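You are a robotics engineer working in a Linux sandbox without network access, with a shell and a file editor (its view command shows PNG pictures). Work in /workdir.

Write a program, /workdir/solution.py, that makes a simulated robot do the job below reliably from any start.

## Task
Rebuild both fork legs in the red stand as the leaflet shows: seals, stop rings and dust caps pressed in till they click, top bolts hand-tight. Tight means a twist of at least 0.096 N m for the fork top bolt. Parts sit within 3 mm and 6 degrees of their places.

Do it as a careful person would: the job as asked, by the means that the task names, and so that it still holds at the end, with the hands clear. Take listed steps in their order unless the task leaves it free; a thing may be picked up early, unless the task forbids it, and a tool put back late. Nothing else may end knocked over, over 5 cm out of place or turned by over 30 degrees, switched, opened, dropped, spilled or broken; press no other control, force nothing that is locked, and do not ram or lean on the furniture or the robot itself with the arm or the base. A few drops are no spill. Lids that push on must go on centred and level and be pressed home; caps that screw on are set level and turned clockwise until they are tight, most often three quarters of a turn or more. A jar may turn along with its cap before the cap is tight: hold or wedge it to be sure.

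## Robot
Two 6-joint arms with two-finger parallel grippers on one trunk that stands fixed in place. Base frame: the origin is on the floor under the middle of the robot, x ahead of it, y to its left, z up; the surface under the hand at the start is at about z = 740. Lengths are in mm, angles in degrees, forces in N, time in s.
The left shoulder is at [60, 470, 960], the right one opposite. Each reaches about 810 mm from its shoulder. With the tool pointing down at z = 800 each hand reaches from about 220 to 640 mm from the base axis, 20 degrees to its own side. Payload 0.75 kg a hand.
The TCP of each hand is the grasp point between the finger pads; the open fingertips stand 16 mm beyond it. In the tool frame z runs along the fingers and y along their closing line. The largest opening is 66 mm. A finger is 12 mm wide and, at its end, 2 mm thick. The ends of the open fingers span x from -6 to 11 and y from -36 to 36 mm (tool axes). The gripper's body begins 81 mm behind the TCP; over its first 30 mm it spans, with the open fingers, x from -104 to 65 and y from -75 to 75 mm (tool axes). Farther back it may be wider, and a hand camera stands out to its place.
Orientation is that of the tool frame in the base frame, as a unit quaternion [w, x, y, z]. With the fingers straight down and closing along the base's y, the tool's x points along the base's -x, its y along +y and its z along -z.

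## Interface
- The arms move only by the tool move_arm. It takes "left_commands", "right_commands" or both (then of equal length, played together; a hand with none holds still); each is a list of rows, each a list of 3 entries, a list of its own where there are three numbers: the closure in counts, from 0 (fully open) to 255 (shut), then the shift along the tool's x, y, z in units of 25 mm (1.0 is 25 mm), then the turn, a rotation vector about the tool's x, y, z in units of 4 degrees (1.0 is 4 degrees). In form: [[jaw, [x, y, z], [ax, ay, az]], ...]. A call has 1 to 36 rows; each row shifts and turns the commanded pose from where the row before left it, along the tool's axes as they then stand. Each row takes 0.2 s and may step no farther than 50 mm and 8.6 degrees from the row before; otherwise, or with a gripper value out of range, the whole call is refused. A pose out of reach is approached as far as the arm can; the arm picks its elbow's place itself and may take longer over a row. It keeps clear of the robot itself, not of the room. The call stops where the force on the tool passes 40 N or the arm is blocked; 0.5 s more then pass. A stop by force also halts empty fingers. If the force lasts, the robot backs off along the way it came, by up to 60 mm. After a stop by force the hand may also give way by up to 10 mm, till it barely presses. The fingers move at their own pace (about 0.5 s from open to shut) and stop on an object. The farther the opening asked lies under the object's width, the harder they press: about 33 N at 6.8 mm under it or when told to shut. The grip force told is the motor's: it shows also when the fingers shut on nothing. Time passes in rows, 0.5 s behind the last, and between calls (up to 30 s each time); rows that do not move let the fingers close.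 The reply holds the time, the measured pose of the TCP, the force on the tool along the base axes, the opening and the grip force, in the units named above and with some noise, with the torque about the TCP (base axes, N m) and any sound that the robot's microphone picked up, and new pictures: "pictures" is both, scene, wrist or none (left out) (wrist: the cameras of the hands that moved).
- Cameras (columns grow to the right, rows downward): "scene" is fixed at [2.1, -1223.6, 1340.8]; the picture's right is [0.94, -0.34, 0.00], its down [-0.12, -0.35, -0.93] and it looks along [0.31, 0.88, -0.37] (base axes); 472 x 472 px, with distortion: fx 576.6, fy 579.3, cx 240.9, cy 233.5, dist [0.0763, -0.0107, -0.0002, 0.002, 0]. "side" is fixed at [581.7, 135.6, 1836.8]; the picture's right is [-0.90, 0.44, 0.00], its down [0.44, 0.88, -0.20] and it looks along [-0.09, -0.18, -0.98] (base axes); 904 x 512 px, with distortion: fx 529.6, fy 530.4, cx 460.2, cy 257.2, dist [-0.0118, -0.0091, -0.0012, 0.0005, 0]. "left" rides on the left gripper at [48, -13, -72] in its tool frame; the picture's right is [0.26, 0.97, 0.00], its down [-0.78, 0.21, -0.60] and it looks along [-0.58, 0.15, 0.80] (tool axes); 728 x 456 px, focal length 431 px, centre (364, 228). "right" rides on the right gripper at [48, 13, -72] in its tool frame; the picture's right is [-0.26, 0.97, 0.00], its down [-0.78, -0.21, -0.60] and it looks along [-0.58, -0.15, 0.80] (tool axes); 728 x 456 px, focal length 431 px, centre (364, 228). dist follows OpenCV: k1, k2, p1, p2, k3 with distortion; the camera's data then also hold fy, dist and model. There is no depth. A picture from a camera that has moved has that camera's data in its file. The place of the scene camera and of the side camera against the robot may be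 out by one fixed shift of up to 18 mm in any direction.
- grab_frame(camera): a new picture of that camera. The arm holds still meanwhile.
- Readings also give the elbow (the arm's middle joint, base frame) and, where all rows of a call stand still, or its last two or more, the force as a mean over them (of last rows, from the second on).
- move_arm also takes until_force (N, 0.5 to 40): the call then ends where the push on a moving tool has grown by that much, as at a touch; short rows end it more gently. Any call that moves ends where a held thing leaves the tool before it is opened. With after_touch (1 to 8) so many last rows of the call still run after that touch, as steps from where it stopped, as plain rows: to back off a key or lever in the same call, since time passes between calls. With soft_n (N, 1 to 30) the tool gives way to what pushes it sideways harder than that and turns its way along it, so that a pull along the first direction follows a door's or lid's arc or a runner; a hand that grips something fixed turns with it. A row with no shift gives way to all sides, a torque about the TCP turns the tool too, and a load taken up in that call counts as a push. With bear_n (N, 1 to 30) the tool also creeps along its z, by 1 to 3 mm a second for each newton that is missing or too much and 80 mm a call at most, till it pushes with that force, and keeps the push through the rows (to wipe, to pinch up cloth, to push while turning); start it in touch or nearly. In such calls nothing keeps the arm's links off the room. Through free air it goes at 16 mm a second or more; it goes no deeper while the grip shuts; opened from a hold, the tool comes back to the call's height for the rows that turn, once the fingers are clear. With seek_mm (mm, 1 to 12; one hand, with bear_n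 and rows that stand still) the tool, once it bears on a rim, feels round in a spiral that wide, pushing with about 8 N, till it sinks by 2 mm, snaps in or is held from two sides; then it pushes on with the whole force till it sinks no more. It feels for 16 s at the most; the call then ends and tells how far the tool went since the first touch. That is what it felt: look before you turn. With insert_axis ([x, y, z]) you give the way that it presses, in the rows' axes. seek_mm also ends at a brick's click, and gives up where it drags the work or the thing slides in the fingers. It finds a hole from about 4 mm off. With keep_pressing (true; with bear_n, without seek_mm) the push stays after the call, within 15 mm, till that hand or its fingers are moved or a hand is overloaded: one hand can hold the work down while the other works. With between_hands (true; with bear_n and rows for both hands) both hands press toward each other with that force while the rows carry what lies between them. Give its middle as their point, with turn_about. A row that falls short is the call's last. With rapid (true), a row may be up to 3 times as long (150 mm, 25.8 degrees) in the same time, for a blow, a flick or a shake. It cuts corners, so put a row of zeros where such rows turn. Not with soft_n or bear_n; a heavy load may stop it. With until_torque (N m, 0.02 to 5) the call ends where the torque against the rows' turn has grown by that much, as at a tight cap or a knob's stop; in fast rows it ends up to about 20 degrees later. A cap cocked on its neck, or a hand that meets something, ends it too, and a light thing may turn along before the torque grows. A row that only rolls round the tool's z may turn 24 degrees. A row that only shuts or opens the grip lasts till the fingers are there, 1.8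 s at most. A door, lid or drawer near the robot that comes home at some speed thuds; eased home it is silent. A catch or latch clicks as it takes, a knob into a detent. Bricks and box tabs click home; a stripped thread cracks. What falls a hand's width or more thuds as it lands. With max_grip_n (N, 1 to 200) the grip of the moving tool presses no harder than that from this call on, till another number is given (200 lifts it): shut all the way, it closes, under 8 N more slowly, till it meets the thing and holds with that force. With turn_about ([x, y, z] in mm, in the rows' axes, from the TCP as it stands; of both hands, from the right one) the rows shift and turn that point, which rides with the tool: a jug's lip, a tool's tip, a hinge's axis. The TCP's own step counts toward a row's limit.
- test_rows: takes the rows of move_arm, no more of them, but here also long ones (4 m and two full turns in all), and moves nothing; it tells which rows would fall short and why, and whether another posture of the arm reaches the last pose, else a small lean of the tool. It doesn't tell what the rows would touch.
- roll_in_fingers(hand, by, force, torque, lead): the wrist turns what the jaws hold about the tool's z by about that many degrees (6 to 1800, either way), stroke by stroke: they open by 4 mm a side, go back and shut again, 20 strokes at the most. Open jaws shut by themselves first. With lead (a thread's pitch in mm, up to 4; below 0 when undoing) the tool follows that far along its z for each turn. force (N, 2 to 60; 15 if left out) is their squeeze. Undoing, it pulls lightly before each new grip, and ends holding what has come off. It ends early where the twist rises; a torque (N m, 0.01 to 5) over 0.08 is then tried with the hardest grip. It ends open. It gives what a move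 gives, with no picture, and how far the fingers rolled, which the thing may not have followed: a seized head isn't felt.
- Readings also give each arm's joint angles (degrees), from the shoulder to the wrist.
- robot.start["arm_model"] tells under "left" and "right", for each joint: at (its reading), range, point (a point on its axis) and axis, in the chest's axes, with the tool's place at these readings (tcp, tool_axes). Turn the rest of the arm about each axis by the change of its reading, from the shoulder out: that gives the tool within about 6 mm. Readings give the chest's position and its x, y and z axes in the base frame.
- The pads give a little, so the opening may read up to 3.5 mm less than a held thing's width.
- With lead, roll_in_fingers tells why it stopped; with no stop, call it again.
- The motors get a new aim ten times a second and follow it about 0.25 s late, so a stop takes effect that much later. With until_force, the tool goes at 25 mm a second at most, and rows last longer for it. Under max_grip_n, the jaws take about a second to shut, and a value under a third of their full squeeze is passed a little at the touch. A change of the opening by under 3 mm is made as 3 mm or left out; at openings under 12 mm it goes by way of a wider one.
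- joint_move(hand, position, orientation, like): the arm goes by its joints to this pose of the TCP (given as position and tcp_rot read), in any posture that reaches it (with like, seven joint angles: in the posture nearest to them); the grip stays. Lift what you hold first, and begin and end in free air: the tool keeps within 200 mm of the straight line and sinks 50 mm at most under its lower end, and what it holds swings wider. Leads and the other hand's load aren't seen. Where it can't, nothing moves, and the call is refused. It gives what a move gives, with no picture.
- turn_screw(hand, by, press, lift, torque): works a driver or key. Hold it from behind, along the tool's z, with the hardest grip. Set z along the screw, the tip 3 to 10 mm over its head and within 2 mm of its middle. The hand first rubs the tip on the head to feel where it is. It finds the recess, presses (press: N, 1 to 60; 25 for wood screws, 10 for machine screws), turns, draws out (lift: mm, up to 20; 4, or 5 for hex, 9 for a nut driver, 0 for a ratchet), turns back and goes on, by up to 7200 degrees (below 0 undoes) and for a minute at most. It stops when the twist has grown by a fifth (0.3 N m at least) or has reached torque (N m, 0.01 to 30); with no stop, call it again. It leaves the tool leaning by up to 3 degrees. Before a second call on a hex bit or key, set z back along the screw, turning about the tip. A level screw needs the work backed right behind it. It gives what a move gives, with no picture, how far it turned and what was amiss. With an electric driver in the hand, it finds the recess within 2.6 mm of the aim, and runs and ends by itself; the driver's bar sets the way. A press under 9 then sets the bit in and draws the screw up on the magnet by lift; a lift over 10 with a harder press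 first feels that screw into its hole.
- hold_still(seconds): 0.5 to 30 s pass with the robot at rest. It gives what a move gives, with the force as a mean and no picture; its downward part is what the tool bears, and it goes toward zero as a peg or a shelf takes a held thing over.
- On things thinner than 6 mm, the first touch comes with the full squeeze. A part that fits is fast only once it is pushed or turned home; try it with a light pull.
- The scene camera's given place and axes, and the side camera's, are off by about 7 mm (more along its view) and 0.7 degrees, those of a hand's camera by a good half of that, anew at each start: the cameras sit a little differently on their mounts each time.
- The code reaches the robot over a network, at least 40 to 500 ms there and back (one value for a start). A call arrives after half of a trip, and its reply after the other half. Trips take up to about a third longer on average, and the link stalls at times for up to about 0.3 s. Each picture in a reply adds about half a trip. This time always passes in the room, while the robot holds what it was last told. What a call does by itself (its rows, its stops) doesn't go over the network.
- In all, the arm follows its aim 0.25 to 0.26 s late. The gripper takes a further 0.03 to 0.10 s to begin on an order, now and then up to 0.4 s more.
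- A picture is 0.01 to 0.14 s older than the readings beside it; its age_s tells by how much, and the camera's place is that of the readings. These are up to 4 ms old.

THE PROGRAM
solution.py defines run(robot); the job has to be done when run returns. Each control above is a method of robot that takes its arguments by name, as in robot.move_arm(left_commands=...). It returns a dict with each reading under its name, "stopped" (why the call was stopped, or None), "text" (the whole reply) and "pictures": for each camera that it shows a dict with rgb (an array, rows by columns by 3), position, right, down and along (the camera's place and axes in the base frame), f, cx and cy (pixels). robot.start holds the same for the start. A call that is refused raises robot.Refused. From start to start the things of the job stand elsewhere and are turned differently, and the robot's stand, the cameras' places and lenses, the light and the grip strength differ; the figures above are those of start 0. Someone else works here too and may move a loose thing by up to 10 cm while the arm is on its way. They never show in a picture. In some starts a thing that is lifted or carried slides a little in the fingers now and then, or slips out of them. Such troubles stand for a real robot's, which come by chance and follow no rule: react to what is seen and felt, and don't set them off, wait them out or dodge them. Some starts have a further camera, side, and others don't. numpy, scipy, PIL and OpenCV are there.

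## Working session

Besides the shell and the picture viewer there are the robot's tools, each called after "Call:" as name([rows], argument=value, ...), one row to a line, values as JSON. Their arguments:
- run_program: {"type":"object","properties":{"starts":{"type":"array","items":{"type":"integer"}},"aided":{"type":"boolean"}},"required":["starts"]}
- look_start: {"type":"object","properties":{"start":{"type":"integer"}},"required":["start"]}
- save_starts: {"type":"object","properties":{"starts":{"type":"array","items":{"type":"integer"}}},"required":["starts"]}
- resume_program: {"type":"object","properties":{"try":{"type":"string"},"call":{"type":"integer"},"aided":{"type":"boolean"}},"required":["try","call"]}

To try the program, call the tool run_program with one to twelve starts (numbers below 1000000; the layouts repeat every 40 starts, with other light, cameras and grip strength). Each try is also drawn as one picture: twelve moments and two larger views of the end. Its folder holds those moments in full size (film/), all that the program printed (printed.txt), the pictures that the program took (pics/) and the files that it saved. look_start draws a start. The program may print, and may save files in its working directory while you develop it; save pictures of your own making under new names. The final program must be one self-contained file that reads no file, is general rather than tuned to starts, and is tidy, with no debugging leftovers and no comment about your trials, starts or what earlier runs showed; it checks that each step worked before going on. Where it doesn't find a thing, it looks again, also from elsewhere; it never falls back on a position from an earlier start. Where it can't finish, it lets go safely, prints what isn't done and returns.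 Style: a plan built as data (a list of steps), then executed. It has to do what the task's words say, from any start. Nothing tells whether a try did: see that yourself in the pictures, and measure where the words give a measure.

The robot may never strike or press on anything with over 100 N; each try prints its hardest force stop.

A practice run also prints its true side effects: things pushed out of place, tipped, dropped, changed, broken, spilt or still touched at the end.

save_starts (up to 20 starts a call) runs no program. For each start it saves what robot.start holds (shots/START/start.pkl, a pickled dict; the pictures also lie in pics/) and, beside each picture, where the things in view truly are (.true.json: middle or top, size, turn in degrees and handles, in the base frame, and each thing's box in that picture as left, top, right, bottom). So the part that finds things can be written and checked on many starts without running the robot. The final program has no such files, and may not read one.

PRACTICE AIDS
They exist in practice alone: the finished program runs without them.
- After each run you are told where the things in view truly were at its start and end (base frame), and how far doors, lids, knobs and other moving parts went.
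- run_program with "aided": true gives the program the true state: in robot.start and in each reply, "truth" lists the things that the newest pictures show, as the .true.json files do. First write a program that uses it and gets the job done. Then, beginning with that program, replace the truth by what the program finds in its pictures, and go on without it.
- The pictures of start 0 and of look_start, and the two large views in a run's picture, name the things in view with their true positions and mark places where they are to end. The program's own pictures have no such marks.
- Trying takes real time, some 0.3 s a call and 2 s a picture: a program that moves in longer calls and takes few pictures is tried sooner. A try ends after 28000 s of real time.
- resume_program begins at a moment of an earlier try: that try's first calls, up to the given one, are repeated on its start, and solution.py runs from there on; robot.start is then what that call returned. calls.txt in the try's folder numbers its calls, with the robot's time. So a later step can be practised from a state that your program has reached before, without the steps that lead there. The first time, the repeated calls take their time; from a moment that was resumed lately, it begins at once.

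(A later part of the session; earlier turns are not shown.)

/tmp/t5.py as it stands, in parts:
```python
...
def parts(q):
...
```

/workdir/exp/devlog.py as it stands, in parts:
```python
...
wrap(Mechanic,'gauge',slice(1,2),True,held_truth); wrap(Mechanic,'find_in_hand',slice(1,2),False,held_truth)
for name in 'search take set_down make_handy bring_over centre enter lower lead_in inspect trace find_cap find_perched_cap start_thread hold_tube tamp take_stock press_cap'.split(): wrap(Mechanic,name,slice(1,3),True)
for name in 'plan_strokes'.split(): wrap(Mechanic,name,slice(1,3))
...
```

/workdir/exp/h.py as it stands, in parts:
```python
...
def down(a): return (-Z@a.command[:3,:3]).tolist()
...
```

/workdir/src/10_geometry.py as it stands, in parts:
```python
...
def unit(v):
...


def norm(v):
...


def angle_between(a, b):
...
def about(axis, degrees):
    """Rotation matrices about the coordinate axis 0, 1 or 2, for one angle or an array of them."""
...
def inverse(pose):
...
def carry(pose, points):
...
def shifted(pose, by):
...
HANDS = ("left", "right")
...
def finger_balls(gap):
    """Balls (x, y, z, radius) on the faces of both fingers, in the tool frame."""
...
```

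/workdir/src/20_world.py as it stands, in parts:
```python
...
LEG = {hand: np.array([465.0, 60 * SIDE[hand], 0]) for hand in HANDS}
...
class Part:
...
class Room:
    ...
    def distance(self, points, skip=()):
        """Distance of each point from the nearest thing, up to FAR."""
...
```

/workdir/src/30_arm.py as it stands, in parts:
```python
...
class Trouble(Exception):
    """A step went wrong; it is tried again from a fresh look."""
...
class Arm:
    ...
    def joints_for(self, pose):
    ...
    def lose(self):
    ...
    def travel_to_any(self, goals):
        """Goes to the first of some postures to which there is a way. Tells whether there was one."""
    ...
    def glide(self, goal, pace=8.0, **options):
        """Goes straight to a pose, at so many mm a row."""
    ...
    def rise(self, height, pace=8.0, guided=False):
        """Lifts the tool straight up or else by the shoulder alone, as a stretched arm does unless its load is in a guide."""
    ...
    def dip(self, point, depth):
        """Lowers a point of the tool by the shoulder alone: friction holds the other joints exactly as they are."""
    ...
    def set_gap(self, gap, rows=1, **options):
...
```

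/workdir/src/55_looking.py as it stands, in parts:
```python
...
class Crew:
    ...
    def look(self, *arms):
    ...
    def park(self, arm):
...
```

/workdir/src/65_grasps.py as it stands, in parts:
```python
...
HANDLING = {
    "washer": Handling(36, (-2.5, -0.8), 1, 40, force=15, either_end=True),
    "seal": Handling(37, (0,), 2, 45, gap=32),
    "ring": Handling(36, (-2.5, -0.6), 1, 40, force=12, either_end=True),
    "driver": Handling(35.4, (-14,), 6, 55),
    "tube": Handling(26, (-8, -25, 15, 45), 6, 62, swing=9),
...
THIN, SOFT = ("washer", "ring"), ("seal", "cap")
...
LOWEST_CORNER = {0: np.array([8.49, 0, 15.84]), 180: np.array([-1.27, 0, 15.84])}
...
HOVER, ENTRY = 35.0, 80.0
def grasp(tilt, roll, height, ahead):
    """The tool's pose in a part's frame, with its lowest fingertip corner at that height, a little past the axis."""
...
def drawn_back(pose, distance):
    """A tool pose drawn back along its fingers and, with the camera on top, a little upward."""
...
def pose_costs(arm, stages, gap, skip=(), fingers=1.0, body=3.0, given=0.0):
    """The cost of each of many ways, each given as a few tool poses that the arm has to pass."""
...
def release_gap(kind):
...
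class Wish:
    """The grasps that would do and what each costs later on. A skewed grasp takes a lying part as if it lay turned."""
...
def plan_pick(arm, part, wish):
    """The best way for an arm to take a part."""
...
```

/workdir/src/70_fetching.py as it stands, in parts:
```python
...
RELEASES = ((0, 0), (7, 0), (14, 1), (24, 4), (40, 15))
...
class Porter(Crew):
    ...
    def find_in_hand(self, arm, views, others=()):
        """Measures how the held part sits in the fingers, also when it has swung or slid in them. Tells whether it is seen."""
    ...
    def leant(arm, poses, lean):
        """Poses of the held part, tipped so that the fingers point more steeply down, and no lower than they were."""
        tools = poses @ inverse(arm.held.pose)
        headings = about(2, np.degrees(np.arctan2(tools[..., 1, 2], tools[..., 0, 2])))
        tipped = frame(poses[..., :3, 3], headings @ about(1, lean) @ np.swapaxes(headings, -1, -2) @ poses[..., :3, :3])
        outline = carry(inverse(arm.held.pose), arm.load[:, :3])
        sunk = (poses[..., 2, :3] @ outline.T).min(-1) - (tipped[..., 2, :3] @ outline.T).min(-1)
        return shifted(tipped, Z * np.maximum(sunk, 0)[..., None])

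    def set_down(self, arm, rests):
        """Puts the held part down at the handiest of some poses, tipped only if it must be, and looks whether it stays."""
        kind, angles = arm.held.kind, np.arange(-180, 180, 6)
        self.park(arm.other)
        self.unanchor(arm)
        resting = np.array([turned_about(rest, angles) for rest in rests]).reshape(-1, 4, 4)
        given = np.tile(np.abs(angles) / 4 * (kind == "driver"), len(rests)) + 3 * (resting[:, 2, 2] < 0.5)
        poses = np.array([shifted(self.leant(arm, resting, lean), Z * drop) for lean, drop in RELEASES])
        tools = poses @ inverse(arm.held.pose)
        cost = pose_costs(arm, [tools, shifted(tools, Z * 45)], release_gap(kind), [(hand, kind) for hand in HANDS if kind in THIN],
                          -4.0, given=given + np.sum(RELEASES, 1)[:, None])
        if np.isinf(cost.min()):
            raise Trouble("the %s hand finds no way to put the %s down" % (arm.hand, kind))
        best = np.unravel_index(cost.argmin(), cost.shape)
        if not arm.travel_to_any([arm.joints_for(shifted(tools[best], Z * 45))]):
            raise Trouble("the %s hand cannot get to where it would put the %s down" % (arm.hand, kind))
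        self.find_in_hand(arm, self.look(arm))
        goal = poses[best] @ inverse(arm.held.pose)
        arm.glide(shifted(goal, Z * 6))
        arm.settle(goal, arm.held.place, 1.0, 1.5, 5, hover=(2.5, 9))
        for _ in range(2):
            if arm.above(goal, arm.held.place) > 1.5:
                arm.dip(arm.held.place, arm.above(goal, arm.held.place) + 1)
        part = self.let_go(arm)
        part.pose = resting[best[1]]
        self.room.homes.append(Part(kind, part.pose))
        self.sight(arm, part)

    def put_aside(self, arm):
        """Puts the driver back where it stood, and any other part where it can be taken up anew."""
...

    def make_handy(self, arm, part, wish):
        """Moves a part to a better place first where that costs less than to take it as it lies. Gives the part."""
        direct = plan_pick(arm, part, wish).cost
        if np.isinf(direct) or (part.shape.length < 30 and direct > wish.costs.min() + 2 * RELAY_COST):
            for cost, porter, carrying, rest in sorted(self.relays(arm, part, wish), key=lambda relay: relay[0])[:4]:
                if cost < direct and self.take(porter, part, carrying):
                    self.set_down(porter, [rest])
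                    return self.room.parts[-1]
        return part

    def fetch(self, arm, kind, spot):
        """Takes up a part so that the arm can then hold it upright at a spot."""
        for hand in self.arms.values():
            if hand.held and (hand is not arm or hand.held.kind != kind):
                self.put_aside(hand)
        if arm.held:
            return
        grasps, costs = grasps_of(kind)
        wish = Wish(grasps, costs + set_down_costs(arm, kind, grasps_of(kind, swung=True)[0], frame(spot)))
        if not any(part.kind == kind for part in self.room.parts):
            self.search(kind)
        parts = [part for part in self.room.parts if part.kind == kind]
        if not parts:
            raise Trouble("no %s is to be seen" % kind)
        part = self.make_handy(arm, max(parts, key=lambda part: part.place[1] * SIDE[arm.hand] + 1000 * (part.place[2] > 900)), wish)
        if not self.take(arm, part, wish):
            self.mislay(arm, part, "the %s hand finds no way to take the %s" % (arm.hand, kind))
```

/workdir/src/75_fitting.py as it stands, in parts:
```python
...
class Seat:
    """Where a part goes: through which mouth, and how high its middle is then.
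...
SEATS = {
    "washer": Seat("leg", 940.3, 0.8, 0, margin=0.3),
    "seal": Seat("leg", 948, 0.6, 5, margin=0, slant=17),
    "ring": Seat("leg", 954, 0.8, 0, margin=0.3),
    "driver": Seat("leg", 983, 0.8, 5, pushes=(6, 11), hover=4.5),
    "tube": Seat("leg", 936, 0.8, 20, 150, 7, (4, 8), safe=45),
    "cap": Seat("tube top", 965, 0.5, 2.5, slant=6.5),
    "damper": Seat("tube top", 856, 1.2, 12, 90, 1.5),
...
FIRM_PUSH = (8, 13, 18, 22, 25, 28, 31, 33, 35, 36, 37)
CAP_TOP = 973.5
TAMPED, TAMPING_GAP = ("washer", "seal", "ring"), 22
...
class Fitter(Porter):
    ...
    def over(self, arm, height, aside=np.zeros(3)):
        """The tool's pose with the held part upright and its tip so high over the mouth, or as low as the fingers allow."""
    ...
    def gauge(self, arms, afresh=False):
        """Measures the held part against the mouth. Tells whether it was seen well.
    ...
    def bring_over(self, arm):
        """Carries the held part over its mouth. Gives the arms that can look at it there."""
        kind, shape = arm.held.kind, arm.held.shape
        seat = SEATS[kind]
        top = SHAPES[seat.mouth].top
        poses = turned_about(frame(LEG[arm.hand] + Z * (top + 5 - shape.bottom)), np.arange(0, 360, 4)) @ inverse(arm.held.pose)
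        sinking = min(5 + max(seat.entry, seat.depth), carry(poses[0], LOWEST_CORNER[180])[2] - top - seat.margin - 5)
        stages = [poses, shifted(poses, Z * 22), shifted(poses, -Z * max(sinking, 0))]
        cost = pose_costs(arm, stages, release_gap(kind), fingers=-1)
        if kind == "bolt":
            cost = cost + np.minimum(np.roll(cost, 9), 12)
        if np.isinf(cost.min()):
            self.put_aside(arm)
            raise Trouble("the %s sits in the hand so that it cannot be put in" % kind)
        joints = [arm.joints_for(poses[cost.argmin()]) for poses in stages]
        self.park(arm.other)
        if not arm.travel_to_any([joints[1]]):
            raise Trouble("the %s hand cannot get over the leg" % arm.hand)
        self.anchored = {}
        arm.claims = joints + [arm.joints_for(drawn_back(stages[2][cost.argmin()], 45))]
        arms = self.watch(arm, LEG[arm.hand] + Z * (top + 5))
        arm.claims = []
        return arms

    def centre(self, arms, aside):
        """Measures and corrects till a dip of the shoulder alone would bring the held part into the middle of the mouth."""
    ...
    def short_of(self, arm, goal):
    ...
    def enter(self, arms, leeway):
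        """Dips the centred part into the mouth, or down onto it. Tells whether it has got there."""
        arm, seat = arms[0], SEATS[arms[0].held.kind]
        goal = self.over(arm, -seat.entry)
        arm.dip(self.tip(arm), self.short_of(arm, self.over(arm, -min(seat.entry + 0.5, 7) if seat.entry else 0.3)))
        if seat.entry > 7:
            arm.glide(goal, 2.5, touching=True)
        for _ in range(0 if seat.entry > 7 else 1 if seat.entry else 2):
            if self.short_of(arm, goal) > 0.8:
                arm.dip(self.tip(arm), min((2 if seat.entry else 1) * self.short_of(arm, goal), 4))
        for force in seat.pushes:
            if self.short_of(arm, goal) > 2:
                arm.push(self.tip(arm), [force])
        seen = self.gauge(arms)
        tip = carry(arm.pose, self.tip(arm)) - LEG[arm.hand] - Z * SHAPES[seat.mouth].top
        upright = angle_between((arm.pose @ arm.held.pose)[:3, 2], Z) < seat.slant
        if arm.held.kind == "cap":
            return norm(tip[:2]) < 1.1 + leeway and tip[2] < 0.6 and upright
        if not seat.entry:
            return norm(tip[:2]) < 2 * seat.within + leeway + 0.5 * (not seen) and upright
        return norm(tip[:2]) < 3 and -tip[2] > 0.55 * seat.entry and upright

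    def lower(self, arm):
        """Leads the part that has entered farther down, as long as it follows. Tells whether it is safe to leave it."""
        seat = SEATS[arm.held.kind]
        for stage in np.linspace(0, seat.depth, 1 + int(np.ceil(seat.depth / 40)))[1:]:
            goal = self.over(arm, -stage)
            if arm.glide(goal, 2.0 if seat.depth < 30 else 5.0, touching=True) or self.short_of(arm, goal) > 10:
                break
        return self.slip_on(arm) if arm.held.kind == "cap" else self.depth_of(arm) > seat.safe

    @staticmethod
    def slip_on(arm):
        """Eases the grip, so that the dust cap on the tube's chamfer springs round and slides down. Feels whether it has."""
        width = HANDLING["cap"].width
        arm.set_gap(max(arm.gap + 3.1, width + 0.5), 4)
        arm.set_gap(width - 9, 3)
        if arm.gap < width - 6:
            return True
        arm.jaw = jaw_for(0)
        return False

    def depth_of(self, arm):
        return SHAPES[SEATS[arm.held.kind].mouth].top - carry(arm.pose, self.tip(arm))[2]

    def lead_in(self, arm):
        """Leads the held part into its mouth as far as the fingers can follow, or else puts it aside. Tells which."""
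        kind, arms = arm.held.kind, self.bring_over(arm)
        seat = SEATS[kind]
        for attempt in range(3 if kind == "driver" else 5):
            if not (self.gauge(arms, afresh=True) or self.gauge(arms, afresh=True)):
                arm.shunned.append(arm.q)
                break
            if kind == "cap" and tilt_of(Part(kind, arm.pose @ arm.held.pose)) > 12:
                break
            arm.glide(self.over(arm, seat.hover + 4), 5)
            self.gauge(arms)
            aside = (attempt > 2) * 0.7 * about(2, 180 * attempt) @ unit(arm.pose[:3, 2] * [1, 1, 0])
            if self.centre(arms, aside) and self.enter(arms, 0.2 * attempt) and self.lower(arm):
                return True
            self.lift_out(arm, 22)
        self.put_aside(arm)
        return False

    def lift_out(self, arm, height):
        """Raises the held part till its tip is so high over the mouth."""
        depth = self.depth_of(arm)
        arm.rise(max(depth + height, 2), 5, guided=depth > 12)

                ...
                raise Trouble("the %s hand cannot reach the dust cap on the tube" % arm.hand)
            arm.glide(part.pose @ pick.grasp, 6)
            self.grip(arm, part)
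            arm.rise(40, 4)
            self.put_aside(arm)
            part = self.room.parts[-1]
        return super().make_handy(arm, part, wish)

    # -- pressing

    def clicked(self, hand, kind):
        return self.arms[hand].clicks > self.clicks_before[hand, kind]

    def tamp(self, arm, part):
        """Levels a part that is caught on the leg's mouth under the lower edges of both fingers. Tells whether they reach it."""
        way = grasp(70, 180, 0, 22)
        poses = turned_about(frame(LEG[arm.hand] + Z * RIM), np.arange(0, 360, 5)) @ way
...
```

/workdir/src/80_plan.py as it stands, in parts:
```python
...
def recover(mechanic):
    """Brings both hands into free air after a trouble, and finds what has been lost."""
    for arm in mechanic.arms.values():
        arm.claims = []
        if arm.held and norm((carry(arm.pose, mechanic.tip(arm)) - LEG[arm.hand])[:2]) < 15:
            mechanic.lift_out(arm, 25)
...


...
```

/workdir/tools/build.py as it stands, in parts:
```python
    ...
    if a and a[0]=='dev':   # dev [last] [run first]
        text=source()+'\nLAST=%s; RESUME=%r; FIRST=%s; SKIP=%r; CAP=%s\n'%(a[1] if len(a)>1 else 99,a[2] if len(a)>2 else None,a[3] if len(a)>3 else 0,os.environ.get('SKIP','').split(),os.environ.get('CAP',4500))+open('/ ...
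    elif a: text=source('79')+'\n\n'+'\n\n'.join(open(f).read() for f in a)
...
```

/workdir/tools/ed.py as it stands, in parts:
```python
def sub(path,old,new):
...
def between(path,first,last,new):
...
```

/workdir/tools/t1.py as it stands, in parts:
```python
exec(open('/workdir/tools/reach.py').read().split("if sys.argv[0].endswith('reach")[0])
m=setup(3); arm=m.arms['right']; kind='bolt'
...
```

View /workdir/view/a.png

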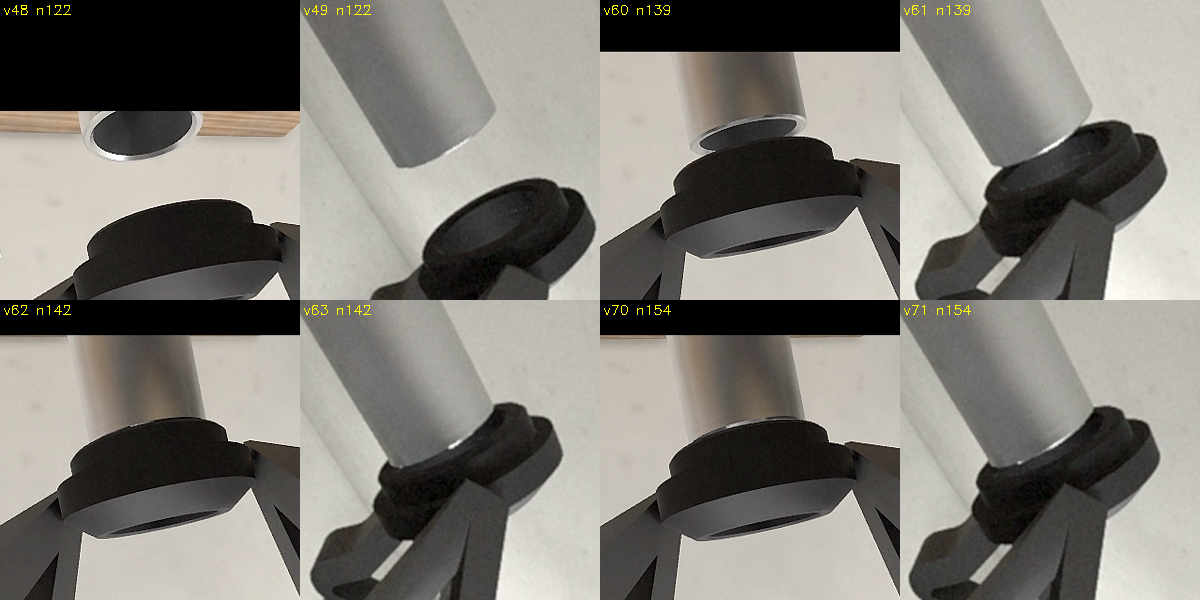

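```bash
cd /workdir; rm -rf /tmp/src_057; cp -r src /tmp/src_057; cat tools/ed.py; sed -n 266,280p src/70_fetching.py; cat > /tmp/p1.py <<'E'
import sys; sys.path.insert(0,'/workdir/tools')
from ed import *
F='/workdir/src/75_fitting.py'
sub(F,'''    "cap": Seat("tube top", 965, 0.5, 2.5, slant=6.5),''','''    "cap": Seat("tube top", 965, 0.55, 6, 28, pushes=(3, 6), hover=4, slant=8, safe=16),''')
sub(F,'''        sinking = min(5 + max(seat.entry, seat.depth), carry(poses[0], LOWEST_CORNER[180])[2] - top - seat.margin - 5)
        stages = [poses, shifted(poses, Z * 22), shifted(poses, -Z * max(sinking, 0))]
''','''        free = np.inf if kind == "cap" else carry(poses[0], LOWEST_CORNER[180])[2] - top - seat.margin - 5
        stages = [poses, shifted(poses, Z * 22), shifted(poses, -Z * np.clip(free, 0, 5 + max(seat.entry, seat.depth)))]
''')
between(F,'''        seen = self.gauge(arms)
        tip = carry''','''    def depth_of(self, arm):''','''        seen = self.gauge(arms)
        if self.slant_of(arm) > seat.slant:
            return False
        if not seat.entry:
            return self.off_centre(arm) < 2 * seat.within + leeway + 0.5 * (not seen)
        return self.off_centre(arm) < 3 and self.depth_of(arm) > 0.55 * seat.entry

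    def lower(self, arm):
        """Leads the part that has entered farther down, as long as it follows. Tells whether it is safe to leave it."""
        seat = SEATS[arm.held.kind]
        for stage in np.linspace(0, seat.depth, 1 + int(np.ceil(seat.depth / 40)))[1:]:
            goal = self.over(arm, -stage)
            if arm.glide(goal, 2.0 if seat.depth < 30 else 5.0, touching=True) or self.short_of(arm, goal) > 10:
                break
        return self.depth_of(arm) > seat.safe

    def slip_on(self, arms, leeway):
        """Sets the dust cap, oval in the grip, on the tube's chamfer and lets it spring round. Tells whether it slides down."""
        arm = arms[0]
        arm.dip(self.tip(arm), self.short_of(arm, self.over(arm, -3)))
        if self.depth_of(arm) < 1.7:
            arm.dip(self.tip(arm), min(2.5 - self.depth_of(arm), 4))
        self.gauge(arms)
        if self.off_centre(arm) > 1.3 + leeway or self.depth_of(arm) < -4 or self.slant_of(arm) > SEATS["cap"].slant:
            return False
        pose = shifted(arm.pose @ arm.held.pose, -2 * Z)
        arm.set_gap(HANDLING["cap"].width + 5, 4)
        arm.dip(np.zeros(3), 4)
        return not self.clasp(arm, pose)

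    @staticmethod
    def clasp(arm, pose):
        """Shuts the fingers firmly on a dust cap at the tube's top, where it keeps round. Tells whether it was there."""
        arm.set_gap(HANDLING["cap"].width - 6, 3, max_grip_n=200)
        held = inverse(arm.pose) @ pose
        arm.held = Part("cap", shifted(held, -held[1, 3] * np.array([0, 1, 0])))
        return arm.grip_force > FIRM_GRIP

    def off_centre(self, arm):
        return norm((carry(arm.pose, self.tip(arm)) - LEG[arm.hand])[:2])

    @staticmethod
    def slant_of(arm):
        return angle_between((arm.pose @ arm.held.pose)[:3, 2], Z)

''')
between(F,'''        for attempt in range(3 if kind == "driver" else 5):''','''    def lift_out(self, arm, height):''','''        for attempt in range({"driver": 3, "cap": 7}.get(kind, 5)):
            if not (self.gauge(arms, afresh=True) or self.gauge(arms, afresh=True)):
                arm.shunned.append(arm.q)
                break
            if self.slant_of(arm) > 11:
                arms = self.bring_over(arm)
                continue
            arm.glide(self.over(arm, seat.hover + 5), 5)
            self.gauge(arms)
            aside = (attempt > 2) * 0.7 * about(2, 180 * attempt) @ unit(arm.pose[:3, 2] * [1, 1, 0])
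            if self.centre(arms, aside * (kind != "cap")) and self.insert(arms, 0.2 * attempt):
                return True
            self.lift_out(arm, 22)
        self.put_aside(arm)
        return False

    def insert(self, arms, leeway):
        if arms[0].held.kind == "cap" and arms[0].grip_force < FIRM_GRIP:
            return self.slip_on(arms, leeway)
        return self.enter(arms, leeway) and self.lower(arms[0])

''')
between(F,'''    def make_handy(self, arm, part, wish):''','''    # -- pressing''','''    def fetch(self, arm, kind, spot):
        """Takes a dust cap that is caught on the tube from there, and any other part as usual."""
        perched = [part for part in self.room.parts if part.kind == kind == "cap" and norm(part.place - spot) < 30]
        if arm.held or not perched:
            return super().fetch(arm, kind, spot)
        cap, grasps = perched[0], np.array([grasp(tilt, roll, -8, 7) for tilt in range(42, 75, 8) for roll in (0, 180)])
        pick = plan_pick(arm, cap, Wish(grasps, np.zeros(len(grasps))))
        self.park(arm.other)
        arm.jaw = 0
        if np.isinf(pick.cost) or not arm.travel_to_any([arm.joints_for(drawn_back(cap.pose @ pick.grasp, HOVER + 10))]):
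            raise Trouble("the %s hand cannot reach the dust cap on the tube" % arm.hand)
        arm.glide(cap.pose @ pick.grasp, 6)
        self.room.parts.remove(cap)
        if not self.clasp(arm, cap.pose):
            arm.lose()
        arm.rise(30, 4)
        self.find_in_hand(arm, self.look(arm))

''')
sub(F,'''CAP_TOP = 973.5''','''CAP_TOP, FIRM_GRIP = 973.5, 7.0''')
P='/workdir/src/80_plan.py'
sub(P,'''norm((carry(arm.pose, mechanic.tip(arm)) - LEG[arm.hand])[:2]) < 15''','''mechanic.off_centre(arm) < 15''')
G='/workdir/src/70_fetching.py'
sub(G,'''        tools = poses @ inverse(arm.held.pose)
        cost = pose_costs(arm, [tools, shifted(tools, Z * 45)], release_gap(kind), [(hand, kind) for hand in HANDS if kind in THIN],
                          -4.0, given=given + np.sum(RELEASES, 1)[:, None])
''','''        tools, posts = poses @ inverse(arm.held.pose), [(hand, kind) for hand in HANDS if kind in THIN]
        cost = pose_costs(arm, [tools, shifted(tools, Z * 45)], release_gap(kind), posts, -4.0,
                          given=given + np.sum(RELEASES, 1)[:, None])
''')
sub(G,'''        goal = poses[best] @ inverse(arm.held.pose)
        arm.glide(shifted(goal, Z * 6))
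''','''        goal = poses[best] @ inverse(arm.held.pose)
        goal = shifted(goal, Z * max(0.0, -1 - self.room.distance(carry(goal, finger_balls(arm.gap)[:, :3]), posts).min()))
        arm.glide(shifted(goal, Z * 6))
''')
D='/workdir/exp/devlog.py'
sub(D,"centre enter lower lead_in","centre enter lower slip_on lead_in")
E
python3 /tmp/p1.py; grep -n "tilt_of" src/*.py | head; cat tools/build.py | head -30
```

```text
def sub(path,old,new):
    path=path if path.startswith('/') else '/workdir/'+path
    s=open(path).read(); assert s.count(old)==1,(path,s.count(old),old[:60]); open(path,'w').write(s.replace(old,new))
def between(path,first,last,new):
    path=path if path.startswith('/') else '/workdir/'+path
    s=open(path).read(); a=s.index(first); b=len(s) if last is None else s.index(last,a+1); open(path,'w').write(s[:a]+new+s[b:])
    def make_handy(self, arm, part, wish):
        """Moves a part to a better place first where that costs less than to take it as it lies. Gives the part."""
        direct = plan_pick(arm, part, wish).cost
        if np.isinf(direct) or (part.shape.length < 30 and direct > wish.costs.min() + 2 * RELAY_COST):
            for cost, porter, carrying, rest in sorted(self.relays(arm, part, wish), key=lambda relay: relay[0])[:4]:
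                if cost < direct and self.take(porter, part, carrying):
                    self.set_down(porter, [rest])
                    return self.room.parts[-1]
        return part

    def fetch(self, arm, kind, spot):
        """Takes up a part so that the arm can then hold it upright at a spot."""
        for hand in self.arms.values():
            if hand.held and (hand is not arm or hand.held.kind != kind):
                self.put_aside(hand)
src/75_fitting.py:47:def tilt_of(part):
src/75_fitting.py:53:    tilt = np.radians(tilt_of(part))
src/75_fitting.py:60:        return part.kind == "driver" or part.place[2] > SEATS[part.kind].height + 4 or tilt_of(part) > 9
import glob,sys,os
def source(upto='99'): return '\n\n'.join(open(f).read() for f in sorted(glob.glob('/workdir/src/*.py')) if f.split('/')[-1][:2]<=upto)
if __name__=='__main__':
    a=sys.argv[1:]
    if a and a[0]=='dev':   # dev [last] [run first]
        text=source()+'\nLAST=%s; RESUME=%r; FIRST=%s; SKIP=%r; CAP=%s\n'%(a[1] if len(a)>1 else 99,a[2] if len(a)>2 else None,a[3] if len(a)>3 else 0,os.environ.get('SKIP','').split(),os.environ.get('CAP',4500))+open('/workdir/exp/devlog.py').read()
    elif a: text=source('79')+'\n\n'+'\n\n'.join(open(f).read() for f in a)
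    else: text=source()
    compile(text,'solution','exec'); open('/workdir/solution.py','w').write(text)
```

```bash
cd /workdir; cat > /tmp/p2.py <<'E'
import sys; sys.path.insert(0,'/workdir/tools')
from ed import *
F='/workdir/src/75_fitting.py'
sub(F,'''        if arms[0].held.kind == "cap" and arms[0].grip_force < FIRM_GRIP:
            return self.slip_on(arms, leeway)
        return self.enter(arms, leeway) and self.lower(arms[0])
''','''        arm = arms[0]
        if arm.held.kind == "cap" and (arm.grip_force < FIRM_GRIP or arm.gap < HANDLING["cap"].width - 3.5):
            return self.slip_on(arms, leeway)
        return self.enter(arms, leeway) and self.lower(arm)
''')
E
python3 /tmp/p2.py; CAP=800 SKIP="washer seal ring" python3 tools/build.py dev 4; python3 -m pyflakes solution.py 2>/dev/null | head
```

```text
(no output)
```

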